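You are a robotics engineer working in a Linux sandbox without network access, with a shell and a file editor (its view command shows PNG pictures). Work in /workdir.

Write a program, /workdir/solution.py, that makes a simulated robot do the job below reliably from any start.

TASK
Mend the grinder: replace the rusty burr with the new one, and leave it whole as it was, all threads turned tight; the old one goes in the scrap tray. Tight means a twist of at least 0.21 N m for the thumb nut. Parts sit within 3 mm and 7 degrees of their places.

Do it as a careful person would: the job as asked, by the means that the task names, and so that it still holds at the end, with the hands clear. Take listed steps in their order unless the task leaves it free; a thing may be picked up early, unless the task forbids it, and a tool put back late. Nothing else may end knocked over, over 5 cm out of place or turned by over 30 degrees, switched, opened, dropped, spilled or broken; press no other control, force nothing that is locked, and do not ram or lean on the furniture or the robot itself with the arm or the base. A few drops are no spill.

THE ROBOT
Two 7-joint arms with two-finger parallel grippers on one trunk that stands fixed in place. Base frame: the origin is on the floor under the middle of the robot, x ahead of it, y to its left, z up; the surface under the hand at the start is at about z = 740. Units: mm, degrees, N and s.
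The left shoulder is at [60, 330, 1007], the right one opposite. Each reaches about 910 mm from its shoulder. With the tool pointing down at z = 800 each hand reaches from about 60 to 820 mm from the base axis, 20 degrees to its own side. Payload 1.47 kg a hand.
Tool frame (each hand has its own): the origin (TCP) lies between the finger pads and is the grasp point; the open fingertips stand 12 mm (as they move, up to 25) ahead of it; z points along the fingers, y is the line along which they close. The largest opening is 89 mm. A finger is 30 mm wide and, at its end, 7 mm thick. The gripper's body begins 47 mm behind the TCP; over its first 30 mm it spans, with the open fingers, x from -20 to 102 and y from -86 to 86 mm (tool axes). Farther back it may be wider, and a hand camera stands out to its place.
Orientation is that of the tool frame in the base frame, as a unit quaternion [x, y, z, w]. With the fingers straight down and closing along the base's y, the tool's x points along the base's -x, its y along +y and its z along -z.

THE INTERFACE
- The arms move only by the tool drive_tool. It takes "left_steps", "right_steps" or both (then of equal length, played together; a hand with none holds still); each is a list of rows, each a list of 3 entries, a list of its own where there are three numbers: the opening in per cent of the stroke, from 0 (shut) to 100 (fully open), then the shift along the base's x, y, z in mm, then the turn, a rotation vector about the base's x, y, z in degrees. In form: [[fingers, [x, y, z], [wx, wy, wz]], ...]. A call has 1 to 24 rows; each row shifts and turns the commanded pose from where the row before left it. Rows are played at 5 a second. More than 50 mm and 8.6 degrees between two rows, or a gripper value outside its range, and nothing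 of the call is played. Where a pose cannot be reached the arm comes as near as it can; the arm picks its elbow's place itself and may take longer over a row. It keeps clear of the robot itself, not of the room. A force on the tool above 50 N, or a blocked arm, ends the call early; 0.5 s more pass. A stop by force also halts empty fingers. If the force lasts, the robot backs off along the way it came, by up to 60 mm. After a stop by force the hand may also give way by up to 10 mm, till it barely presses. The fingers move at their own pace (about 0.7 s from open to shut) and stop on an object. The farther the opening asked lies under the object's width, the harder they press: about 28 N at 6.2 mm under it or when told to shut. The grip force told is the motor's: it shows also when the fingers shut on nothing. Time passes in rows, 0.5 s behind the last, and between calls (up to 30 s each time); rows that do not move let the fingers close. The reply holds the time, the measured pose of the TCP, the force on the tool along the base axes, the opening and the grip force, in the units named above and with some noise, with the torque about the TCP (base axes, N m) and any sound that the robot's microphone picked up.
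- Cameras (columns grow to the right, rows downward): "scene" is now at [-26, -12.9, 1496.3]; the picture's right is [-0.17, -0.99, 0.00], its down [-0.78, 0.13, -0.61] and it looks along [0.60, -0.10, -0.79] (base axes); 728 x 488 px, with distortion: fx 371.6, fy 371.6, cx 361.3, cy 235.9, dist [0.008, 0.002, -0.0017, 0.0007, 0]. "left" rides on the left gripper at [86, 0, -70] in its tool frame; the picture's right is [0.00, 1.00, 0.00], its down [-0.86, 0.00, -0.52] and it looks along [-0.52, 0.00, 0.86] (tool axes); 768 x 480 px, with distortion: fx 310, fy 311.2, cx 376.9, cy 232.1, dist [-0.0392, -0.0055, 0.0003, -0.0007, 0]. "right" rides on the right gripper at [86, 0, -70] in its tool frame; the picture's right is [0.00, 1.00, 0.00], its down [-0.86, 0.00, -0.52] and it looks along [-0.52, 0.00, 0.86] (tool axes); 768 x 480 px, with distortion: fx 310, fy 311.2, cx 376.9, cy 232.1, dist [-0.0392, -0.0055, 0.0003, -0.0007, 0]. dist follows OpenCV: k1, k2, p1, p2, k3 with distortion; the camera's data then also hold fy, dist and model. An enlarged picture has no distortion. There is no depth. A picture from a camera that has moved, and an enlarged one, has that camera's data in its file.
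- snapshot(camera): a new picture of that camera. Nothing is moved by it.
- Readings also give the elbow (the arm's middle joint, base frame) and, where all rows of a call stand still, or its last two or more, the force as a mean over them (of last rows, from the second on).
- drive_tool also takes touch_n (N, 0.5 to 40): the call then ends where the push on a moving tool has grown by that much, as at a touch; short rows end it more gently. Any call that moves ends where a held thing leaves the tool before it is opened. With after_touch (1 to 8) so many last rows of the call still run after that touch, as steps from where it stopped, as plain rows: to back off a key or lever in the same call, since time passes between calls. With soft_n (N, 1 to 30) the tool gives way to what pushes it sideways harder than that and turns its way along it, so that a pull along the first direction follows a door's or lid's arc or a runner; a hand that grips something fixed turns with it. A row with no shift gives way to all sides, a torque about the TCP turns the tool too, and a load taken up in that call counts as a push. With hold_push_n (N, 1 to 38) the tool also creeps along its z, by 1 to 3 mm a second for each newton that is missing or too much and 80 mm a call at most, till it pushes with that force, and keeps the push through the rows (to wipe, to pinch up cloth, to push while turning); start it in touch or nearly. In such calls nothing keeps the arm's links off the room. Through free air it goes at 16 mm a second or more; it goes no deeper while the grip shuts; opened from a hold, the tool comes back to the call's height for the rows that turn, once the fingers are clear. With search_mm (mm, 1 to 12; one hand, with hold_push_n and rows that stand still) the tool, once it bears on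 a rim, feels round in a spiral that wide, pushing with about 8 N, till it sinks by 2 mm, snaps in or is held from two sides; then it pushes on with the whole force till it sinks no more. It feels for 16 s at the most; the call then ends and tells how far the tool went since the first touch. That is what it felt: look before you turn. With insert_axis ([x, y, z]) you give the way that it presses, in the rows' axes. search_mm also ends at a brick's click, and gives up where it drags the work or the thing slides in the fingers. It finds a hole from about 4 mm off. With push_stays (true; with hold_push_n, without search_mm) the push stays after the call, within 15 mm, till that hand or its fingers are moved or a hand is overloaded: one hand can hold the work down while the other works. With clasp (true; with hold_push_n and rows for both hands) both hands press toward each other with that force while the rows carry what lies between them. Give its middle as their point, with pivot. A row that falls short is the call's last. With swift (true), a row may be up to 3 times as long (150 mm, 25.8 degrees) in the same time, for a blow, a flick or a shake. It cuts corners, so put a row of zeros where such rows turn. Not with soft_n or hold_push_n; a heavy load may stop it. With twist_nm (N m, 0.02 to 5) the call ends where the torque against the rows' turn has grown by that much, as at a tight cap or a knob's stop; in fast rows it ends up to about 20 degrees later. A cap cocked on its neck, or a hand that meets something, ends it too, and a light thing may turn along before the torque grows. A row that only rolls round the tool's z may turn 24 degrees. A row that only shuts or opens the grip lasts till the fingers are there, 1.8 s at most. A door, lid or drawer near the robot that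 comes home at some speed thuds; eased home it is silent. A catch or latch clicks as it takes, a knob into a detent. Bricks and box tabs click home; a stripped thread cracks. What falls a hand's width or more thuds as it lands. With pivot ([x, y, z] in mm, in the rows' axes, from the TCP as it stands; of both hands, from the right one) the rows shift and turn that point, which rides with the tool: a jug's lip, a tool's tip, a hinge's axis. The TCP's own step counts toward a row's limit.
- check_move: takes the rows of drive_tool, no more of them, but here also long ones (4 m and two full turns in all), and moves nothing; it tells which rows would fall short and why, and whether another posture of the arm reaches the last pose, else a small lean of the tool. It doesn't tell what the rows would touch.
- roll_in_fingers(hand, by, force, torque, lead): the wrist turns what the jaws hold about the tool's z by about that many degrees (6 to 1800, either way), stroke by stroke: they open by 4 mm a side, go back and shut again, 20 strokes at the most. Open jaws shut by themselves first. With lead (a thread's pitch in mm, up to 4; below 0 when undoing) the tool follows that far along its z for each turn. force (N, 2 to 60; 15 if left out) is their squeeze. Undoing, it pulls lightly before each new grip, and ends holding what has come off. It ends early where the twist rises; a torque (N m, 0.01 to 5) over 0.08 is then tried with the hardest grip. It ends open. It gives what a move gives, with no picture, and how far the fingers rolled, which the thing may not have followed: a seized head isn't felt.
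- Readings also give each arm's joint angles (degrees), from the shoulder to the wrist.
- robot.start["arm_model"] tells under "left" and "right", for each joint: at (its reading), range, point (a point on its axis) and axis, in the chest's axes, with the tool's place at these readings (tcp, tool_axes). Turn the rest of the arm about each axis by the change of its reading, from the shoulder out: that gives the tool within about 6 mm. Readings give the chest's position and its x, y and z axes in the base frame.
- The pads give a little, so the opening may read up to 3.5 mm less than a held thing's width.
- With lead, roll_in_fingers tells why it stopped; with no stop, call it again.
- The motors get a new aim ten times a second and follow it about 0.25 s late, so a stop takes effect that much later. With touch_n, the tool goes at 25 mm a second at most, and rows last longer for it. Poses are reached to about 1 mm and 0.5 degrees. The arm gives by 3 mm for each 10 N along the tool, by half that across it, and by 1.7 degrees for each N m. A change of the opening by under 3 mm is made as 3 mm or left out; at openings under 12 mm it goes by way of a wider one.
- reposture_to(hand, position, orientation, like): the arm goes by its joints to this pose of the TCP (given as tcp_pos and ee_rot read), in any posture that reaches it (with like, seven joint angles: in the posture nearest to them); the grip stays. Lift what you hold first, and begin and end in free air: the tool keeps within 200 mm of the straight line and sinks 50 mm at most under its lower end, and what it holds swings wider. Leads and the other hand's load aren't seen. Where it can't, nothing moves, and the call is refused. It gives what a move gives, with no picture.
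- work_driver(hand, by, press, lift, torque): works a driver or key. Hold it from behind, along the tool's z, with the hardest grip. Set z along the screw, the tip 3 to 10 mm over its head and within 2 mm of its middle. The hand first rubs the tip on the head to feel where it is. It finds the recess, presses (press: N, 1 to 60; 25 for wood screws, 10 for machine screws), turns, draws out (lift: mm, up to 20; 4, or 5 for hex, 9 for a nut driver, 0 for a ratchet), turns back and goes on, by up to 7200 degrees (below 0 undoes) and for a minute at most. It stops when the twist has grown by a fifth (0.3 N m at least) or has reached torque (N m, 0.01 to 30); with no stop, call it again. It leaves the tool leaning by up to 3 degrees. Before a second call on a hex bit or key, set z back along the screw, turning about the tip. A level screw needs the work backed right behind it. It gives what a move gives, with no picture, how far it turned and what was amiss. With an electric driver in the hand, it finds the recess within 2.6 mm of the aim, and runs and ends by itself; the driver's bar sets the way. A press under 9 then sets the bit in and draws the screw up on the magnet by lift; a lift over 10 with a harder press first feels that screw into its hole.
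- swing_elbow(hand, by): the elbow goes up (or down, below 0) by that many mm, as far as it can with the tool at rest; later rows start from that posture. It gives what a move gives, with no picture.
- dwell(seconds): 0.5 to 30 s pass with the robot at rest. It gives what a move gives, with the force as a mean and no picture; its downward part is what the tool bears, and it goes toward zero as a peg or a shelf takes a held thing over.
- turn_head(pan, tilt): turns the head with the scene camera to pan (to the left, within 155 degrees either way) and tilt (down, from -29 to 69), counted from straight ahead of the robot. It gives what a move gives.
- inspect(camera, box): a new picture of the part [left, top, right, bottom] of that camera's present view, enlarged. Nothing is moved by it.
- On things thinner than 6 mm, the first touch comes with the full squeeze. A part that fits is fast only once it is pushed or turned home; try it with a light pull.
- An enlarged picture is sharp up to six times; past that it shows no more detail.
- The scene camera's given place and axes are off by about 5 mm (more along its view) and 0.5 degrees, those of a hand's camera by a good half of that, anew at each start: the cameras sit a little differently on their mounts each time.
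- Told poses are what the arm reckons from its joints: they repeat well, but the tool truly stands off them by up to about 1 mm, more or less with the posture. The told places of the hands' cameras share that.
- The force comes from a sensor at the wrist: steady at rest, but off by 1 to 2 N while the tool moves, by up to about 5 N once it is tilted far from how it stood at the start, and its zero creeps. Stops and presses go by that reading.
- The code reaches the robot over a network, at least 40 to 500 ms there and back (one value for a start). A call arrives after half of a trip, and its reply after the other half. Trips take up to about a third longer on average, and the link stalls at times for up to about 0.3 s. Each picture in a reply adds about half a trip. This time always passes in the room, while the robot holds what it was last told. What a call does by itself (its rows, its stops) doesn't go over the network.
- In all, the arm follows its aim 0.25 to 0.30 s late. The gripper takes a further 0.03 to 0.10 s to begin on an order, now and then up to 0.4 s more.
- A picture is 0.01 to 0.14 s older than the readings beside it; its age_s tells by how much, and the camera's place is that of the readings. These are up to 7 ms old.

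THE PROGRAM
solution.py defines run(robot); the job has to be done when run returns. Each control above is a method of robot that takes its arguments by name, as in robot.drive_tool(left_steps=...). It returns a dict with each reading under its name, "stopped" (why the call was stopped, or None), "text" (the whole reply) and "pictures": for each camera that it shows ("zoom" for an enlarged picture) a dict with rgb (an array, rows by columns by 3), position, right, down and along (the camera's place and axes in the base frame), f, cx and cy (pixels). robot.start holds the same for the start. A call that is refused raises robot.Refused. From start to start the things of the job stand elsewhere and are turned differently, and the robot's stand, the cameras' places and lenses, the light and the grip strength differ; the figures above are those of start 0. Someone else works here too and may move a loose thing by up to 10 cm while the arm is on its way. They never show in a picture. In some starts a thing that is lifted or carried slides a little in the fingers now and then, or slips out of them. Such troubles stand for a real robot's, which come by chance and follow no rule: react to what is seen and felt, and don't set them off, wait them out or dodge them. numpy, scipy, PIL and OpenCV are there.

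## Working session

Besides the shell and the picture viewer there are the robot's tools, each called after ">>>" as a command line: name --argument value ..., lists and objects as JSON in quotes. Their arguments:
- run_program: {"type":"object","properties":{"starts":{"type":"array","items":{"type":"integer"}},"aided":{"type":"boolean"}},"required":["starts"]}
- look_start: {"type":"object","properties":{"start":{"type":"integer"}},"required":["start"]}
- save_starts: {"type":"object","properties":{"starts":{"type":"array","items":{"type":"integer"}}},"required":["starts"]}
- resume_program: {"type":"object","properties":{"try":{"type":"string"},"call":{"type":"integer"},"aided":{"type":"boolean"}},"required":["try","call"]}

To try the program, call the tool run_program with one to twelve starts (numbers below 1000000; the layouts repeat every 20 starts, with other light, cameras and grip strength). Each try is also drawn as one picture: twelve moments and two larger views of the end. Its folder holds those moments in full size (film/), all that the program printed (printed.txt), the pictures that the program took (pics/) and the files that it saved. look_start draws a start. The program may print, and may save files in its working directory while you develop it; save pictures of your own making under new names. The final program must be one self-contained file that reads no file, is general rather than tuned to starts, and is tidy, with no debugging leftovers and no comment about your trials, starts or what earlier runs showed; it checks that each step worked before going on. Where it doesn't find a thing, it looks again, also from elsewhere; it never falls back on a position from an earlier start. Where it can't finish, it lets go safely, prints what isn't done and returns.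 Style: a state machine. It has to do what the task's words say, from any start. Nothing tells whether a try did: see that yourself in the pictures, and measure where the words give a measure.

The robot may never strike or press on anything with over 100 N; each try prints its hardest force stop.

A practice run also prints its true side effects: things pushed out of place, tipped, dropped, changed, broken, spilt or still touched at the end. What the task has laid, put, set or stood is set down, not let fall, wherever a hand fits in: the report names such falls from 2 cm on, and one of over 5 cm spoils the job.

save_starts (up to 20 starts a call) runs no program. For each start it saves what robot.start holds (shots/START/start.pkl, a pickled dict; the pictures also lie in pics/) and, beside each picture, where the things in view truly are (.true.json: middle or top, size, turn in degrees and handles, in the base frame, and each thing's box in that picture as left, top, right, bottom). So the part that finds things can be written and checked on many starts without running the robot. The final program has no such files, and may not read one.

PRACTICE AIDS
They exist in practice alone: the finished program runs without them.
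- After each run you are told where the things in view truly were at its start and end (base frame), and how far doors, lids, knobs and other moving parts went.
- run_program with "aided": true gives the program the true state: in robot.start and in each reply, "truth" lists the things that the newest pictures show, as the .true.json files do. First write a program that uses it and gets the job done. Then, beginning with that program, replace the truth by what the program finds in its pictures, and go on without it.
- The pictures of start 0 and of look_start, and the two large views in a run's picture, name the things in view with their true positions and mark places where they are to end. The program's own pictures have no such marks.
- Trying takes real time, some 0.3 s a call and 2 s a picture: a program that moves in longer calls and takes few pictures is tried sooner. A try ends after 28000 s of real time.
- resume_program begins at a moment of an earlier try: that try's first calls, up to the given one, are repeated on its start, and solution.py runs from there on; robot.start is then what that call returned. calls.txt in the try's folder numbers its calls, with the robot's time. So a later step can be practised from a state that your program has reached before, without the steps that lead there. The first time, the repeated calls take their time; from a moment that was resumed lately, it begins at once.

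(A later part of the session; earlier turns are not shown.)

>>> run_program --starts '[5002,5023,5044,5065,5086,5107,5128,5149,70213,70357,70501,70648]' --aided false

```text
start 5002: the program ran to its end; ended at 479 s after 268 calls; force stops 0; side effects: none; picture: runs/041_start5002/film.png
truly, at the start (base frame, mm): burr middle [429.0, -16.0, 768.0], turned -110.0 degrees; grinder crank middle [570.0, 2.0, 897.0], turned -90.0 degrees; thumb nut middle [570.0, 40.0, 903.0], turned -90.0 degrees; rusty burr middle [570.0, 40.0, 848.0], turned -90.0 degrees; scrap top [621.0, -228.0, 744.0], turned -90.0 degrees; scrap tray middle [621.0, -228.0, 751.0], turned -90.0 degrees
truly, at the end (base frame, mm): burr middle [570.0, 40.0, 848.0], turned -91.0 degrees; grinder crank middle [570.0, 3.0, 897.0], turned -91.0 degrees; thumb nut middle [570.0, 40.0, 903.0], turned 110.0 degrees; rusty burr middle [618.0, -227.0, 772.0], turned -90.0 degrees; scrap top [621.0, -228.0, 744.0], turned -90.0 degrees; scrap tray middle [621.0, -228.0, 751.0], turned -90.0 degrees
The grinder is mended.

start 5023: the program ran to its end; ended at 522 s after 260 calls; force stops 0; side effects: none; picture: runs/041_start5023/film.png
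truly, at the start (base frame, mm): burr middle [380.0, 56.0, 768.0], turned 151.0 degrees; grinder crank middle [570.0, 2.0, 897.0], turned -90.0 degrees; thumb nut middle [570.0, 40.0, 903.0], turned -90.0 degrees; rusty burr middle [570.0, 40.0, 848.0], turned -90.0 degrees; scrap top [633.0, -221.0, 744.0], turned -57.0 degrees
truly, at the end (base frame, mm): burr middle [570.0, 39.0, 848.0], turned -180.0 degrees; grinder crank middle [570.0, 3.0, 897.0], turned -91.0 degrees; thumb nut middle [570.0, 40.0, 903.0], turned 131.0 degrees; rusty burr middle [630.0, -223.0, 772.0], turned -90.0 degrees; scrap top [633.0, -221.0, 744.0], turned -57.0 degrees
The grinder is mended.

start 5044: the program ran to its end; ended at 556 s after 270 calls; force stops 0; side effects: none; picture: runs/041_start5044/film.png
truly, at the start (base frame, mm): burr middle [520.0, 227.0, 768.0], turned 56.0 degrees; grinder crank middle [570.0, 2.0, 897.0], turned -90.0 degrees; thumb nut middle [570.0, 40.0, 903.0], turned -90.0 degrees; rusty burr middle [570.0, 40.0, 848.0], turned -90.0 degrees; scrap top [489.0, -161.0, 744.0], turned -80.0 degrees
truly, at the end (base frame, mm): burr middle [570.0, 39.0, 848.0], turned 90.0 degrees; grinder crank middle [570.0, 3.0, 897.0], turned -91.0 degrees; thumb nut middle [570.0, 40.0, 903.0], turned 9.0 degrees; rusty burr middle [498.0, -158.0, 772.0], turned -90.0 degrees; scrap top [489.0, -161.0, 744.0], turned -80.0 degrees; scrap tray middle [489.0, -161.0, 751.0], turned -80.0 degrees
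The grinder is mended.

start 5065: the program ran to its end; ended at 457 s after 254 calls; force stops 0; side effects: none; picture: runs/041_start5065/film.png
truly, at the start (base frame, mm): burr middle [622.0, 189.0, 768.0], turned -166.0 degrees; grinder crank middle [570.0, 2.0, 897.0], turned -90.0 degrees; thumb nut middle [570.0, 40.0, 903.0], turned -90.0 degrees; rusty burr middle [570.0, 40.0, 848.0], turned -90.0 degrees; scrap top [499.0, -178.0, 744.0], turned -81.0 degrees; scrap tray middle [499.0, -178.0, 751.0], turned -81.0 degrees
truly, at the end (base frame, mm): burr middle [570.0, 39.0, 848.0], turned 180.0 degrees; grinder crank middle [570.0, 3.0, 897.0], turned -90.0 degrees; thumb nut middle [570.0, 40.0, 903.0], turned 130.0 degrees; rusty burr middle [502.0, -176.0, 772.0], turned -86.0 degrees; scrap top [499.0, -178.0, 744.0], turned -81.0 degrees; scrap tray middle [499.0, -178.0, 751.0], turned -81.0 degrees
The grinder is mended.

start 5086: the program ran to its end; ended at 451 s after 261 calls; force stops 0; side effects: none; picture: runs/041_start5086/film.png
truly, at the start (base frame, mm): burr middle [645.0, 174.0, 768.0], turned -82.0 degrees; grinder crank middle [570.0, 2.0, 897.0], turned -90.0 degrees; thumb nut middle [570.0, 40.0, 903.0], turned -90.0 degrees; rusty burr middle [570.0, 40.0, 848.0], turned -90.0 degrees; scrap top [475.0, -134.0, 744.0], turned -85.0 degrees
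truly, at the end (base frame, mm): burr middle [570.0, 39.0, 848.0], turned -90.0 degrees; grinder crank middle [570.0, 3.0, 897.0], turned -91.0 degrees; thumb nut middle [570.0, 40.0, 903.0], turned 128.0 degrees; rusty burr middle [477.0, -132.0, 772.0], turned -89.0 degrees; scrap top [475.0, -134.0, 744.0], turned -85.0 degrees; scrap tray middle [475.0, -134.0, 751.0], turned -85.0 degrees
The grinder is mended.

start 5107: the program ran to its end; ended at 524 s after 270 calls; force stops 0; side effects: none; picture: runs/041_start5107/film.png
truly, at the start (base frame, mm): burr middle [535.0, 191.0, 768.0], turned -89.0 degrees; grinder crank middle [570.0, 2.0, 897.0], turned -90.0 degrees; thumb nut middle [570.0, 40.0, 903.0], turned -90.0 degrees; rusty burr middle [570.0, 40.0, 848.0], turned -90.0 degrees; scrap top [619.0, -183.0, 744.0], turned -97.0 degrees
truly, at the end (base frame, mm): burr middle [570.0, 40.0, 848.0], turned -90.0 degrees; grinder crank middle [570.0, 3.0, 897.0], turned -91.0 degrees; thumb nut middle [570.0, 40.0, 903.0], turned 129.0 degrees; rusty burr middle [616.0, -181.0, 772.0], turned -91.0 degrees; scrap top [619.0, -183.0, 744.0], turned -97.0 degrees
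The grinder is mended.

start 5128: the program ran to its end; ended at 531 s after 265 calls; force stops 0; side effects: none; picture: runs/041_start5128/film.png
truly, at the start (base frame, mm): burr middle [613.0, 146.0, 768.0], turned 47.0 degrees; grinder crank middle [570.0, -48.0, 897.0], turned -90.0 degrees; thumb nut middle [570.0, -10.0, 903.0], turned -90.0 degrees; rusty burr middle [570.0, -10.0, 848.0], turned -90.0 degrees; scrap top [481.0, -190.0, 744.0], turned -103.0 degrees; scrap tray middle [481.0, -190.0, 751.0], turned -103.0 degrees
truly, at the end (base frame, mm): burr middle [570.0, -10.0, 848.0], turned 90.0 degrees; grinder crank middle [570.0, -47.0, 897.0], turned -91.0 degrees; thumb nut middle [570.0, -10.0, 903.0], turned 11.0 degrees; rusty burr middle [488.0, -188.0, 772.0], turned -90.0 degrees; scrap top [482.0, -190.0, 744.0], turned -103.0 degrees; scrap tray middle [482.0, -190.0, 751.0], turned -103.0 degrees
The grinder is mended.

start 5149: the program ran to its end; ended at 467 s after 274 calls; force stops 0; side effects: none; picture: runs/041_start5149/film.png
truly, at the start (base frame, mm): burr middle [521.0, 151.0, 768.0], turned -123.0 degrees; grinder crank middle [570.0, -98.0, 897.0], turned -90.0 degrees; thumb nut middle [570.0, -60.0, 903.0], turned -90.0 degrees; rusty burr middle [570.0, -60.0, 848.0], turned -90.0 degrees; scrap top [558.0, -234.0, 744.0], turned -72.0 degrees; scrap tray middle [558.0, -234.0, 751.0], turned -72.0 degrees
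truly, at the end (base frame, mm): burr middle [570.0, -60.0, 848.0], turned -90.0 degrees; grinder crank middle [570.0, -97.0, 897.0], turned -91.0 degrees; thumb nut middle [570.0, -60.0, 903.0], turned 128.0 degrees; rusty burr middle [563.0, -237.0, 772.0], turned -90.0 degrees; scrap top [558.0, -234.0, 744.0], turned -72.0 degrees; scrap tray middle [558.0, -234.0, 751.0], turned -72.0 degrees
The grinder is mended.

start 70213: the program ran to its end; ended at 481 s after 271 calls; force stops 0; side effects: none; picture: runs/041_start70213/film.png
truly, at the start (base frame, mm): burr middle [563.0, 153.0, 768.0], turned 87.0 degrees; grinder crank middle [570.0, -98.0, 897.0], turned -90.0 degrees; thumb nut middle [570.0, -60.0, 903.0], turned -90.0 degrees; rusty burr middle [570.0, -60.0, 848.0], turned -90.0 degrees; scrap top [579.0, -238.0, 744.0], turned -105.0 degrees
truly, at the end (base frame, mm): burr middle [570.0, -60.0, 848.0], turned 90.0 degrees; grinder crank middle [570.0, -97.0, 897.0], turned -90.0 degrees; thumb nut middle [570.0, -60.0, 903.0], turned 130.0 degrees; rusty burr middle [576.0, -235.0, 772.0], turned -90.0 degrees; scrap top [579.0, -238.0, 744.0], turned -105.0 degrees; scrap tray middle [579.0, -238.0, 751.0], turned -105.0 degrees
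The grinder is mended.

start 70357: the program ran to its end; ended at 575 s after 280 calls; force stops 0; side effects: none; picture: runs/041_start70357/film.png
truly, at the start (base frame, mm): burr middle [549.0, 224.0, 768.0], turned -89.0 degrees; grinder crank middle [570.0, 2.0, 897.0], turned -90.0 degrees; thumb nut middle [570.0, 40.0, 903.0], turned -90.0 degrees; rusty burr middle [570.0, 40.0, 848.0], turned -90.0 degrees; scrap top [632.0, -228.0, 744.0], turned -105.0 degrees
truly, at the end (base frame, mm): burr middle [570.0, 40.0, 848.0], turned -90.0 degrees; grinder crank middle [569.0, 3.0, 897.0], turned -91.0 degrees; thumb nut middle [570.0, 40.0, 903.0], turned 130.0 degrees; rusty burr middle [629.0, -226.0, 772.0], turned -90.0 degrees; scrap top [632.0, -228.0, 744.0], turned -105.0 degrees
The thumb nut slipped out of the fingers.
The grinder is mended.

start 70501: the program ran to its end; ended at 479 s after 272 calls; force stops 0; side effects: none; picture: runs/041_start70501/film.png
truly, at the start (base frame, mm): burr middle [671.0, -85.0, 768.0], turned 172.0 degrees; grinder crank middle [570.0, 2.0, 897.0], turned -90.0 degrees; thumb nut middle [570.0, 40.0, 903.0], turned -90.0 degrees; rusty burr middle [570.0, 40.0, 848.0], turned -90.0 degrees; scrap top [543.0, -192.0, 744.0], turned -61.0 degrees
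truly, at the end (base frame, mm): burr middle [570.0, 40.0, 848.0], turned 180.0 degrees; grinder crank middle [570.0, 3.0, 897.0], turned -90.0 degrees; thumb nut middle [570.0, 40.0, 903.0], turned 129.0 degrees; rusty burr middle [550.0, -195.0, 772.0], turned -90.0 degrees; scrap top [543.0, -192.0, 744.0], turned -61.0 degrees; scrap tray middle [543.0, -192.0, 751.0], turned -61.0 degrees
The grinder is mended.

start 70648: the program ran to its end; ended at 448 s after 255 calls; force stops 0; side effects: none; picture: runs/041_start70648/film.png
truly, at the start (base frame, mm): burr middle [613.0, 146.0, 768.0], turned 47.0 degrees; grinder crank middle [570.0, -48.0, 897.0], turned -90.0 degrees; thumb nut middle [570.0, -10.0, 903.0], turned -90.0 degrees; rusty burr middle [570.0, -10.0, 848.0], turned -90.0 degrees; scrap top [482.0, -190.0, 744.0], turned -103.0 degrees; scrap tray middle [482.0, -190.0, 751.0], turned -103.0 degrees
truly, at the end (base frame, mm): burr middle [570.0, -10.0, 848.0], turned 91.0 degrees; grinder crank middle [570.0, -47.0, 897.0], turned -90.0 degrees; thumb nut middle [570.0, -10.0, 903.0], turned 130.0 degrees; rusty burr middle [483.0, -189.0, 772.0], turned -90.0 degrees; scrap top [482.0, -190.0, 744.0], turned -103.0 degrees; scrap tray middle [482.0, -190.0, 751.0], turned -103.0 degrees
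The grinder is mended.
```

View /workdir/runs/041_start70357/film.png

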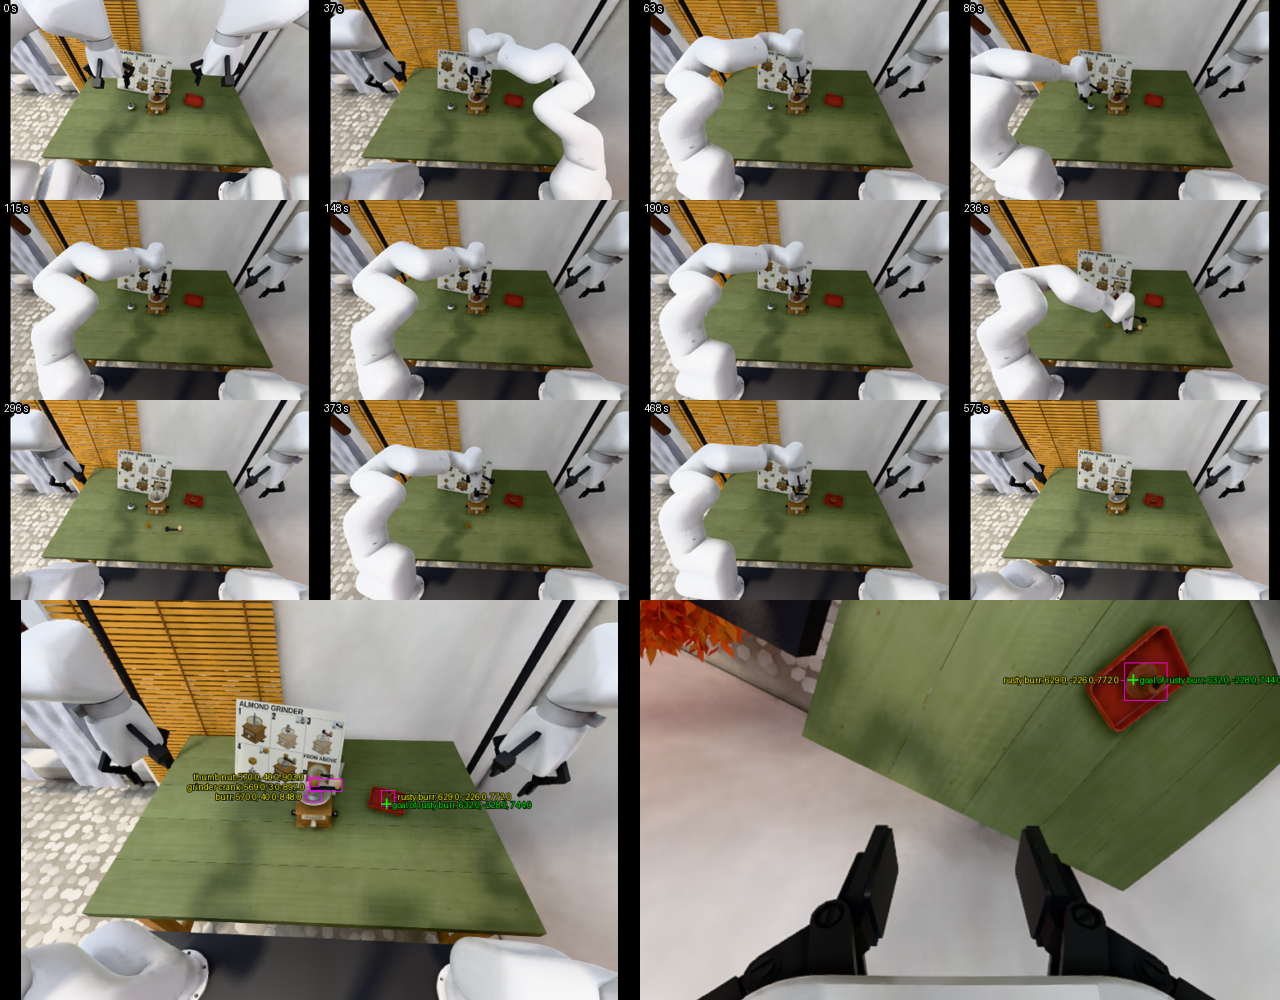

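```bash
cd /workdir; cmp solution.py runs/041_start70648/solution.py && cmp solution.py runs/039_start1210/solution.py && echo "final file is the tested one"; grep -n "#" solution.py | grep -v "# ---" | cut -c1-150; grep -c "truth\|pickle\|imwrite" solution.py; cat runs/039_*/printed.txt runs/041_*/printed.txt | sort | uniq -c
```

```text
final file is the tested one
14:ROOM = np.array([[150.0, -750.0], [1100.0, 750.0]])  # the corners of the floor plan that is mapped
15:WORKPLACE = np.array([560.0, 0.0])  # the middle of what both hands can reach
16:TABLE = 740.0  # its height, until it has been felt
248:# Sizes in mm. Each thing has its origin in the middle of its underside and z along its axis.
250:FUNNEL = np.array([(19.8, HOUSING_TOP), (26.6, 102), (50.8, 112.3), (51.7, HOPPER_TOP)])  # radius, height
276:    shape.box((-13, -85, 0), (13, 85, 10), outline=False)  # the clamps
277:    shape.box((-77, -10, 12), (-55, 10, 34), outline=False)  # the drawer's knob
396:LANDMARK = Thing("hopper", HOPPER, 360)  # what the cameras are trued on
411:Site = namedtuple("Site", "middle width closings")  # closings: frames whose y is the line of the pinch
432:# Paints: tests on hue (degrees), saturation and brightness (0 to 1).
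456:FULL_GAP, SLACK = 88.8, 16.0  # the widest opening, and how much wider than a part the fingers open
458:WRIST_BACK, WRIST_ASIDE = 247.0, 76.0  # where the wrist joint lies from the TCP
459:ARM_LENGTH = 645.0  # from the shoulder to the wrist joint, at most
460:ELBOW_ROOM = 330.0  # with the wrist nearer to the shoulder than this, the elbow swings back behind the robot
462:# A square grasp comes along the part's axis; give is how much narrower the part may turn out.
808:    if thing.paint is is_brass:  # its inner edges are too faint to go by
1138:HOVER, HEADROOM = 50, 105  # how high over a grasp the hand comes in, and how high it lifts at the shaft
1288:TIGHT, TWIST = 0.21, 0.31  # N m: what the thumb nut needs, and what it is given
1289:STROKE = 240  # degrees of one turn of the wrist at the nut
1302:        self.bumps = []  # tool poses on the way to which the hand has met something
1671:        arm.glide(tool, 1, 22)  # rows may roll this far only if they hardly shift
0
     24 The grinder is mended.
      1 The new burr slipped out of the fingers.
      1 The thumb nut slipped out of the fingers.
```

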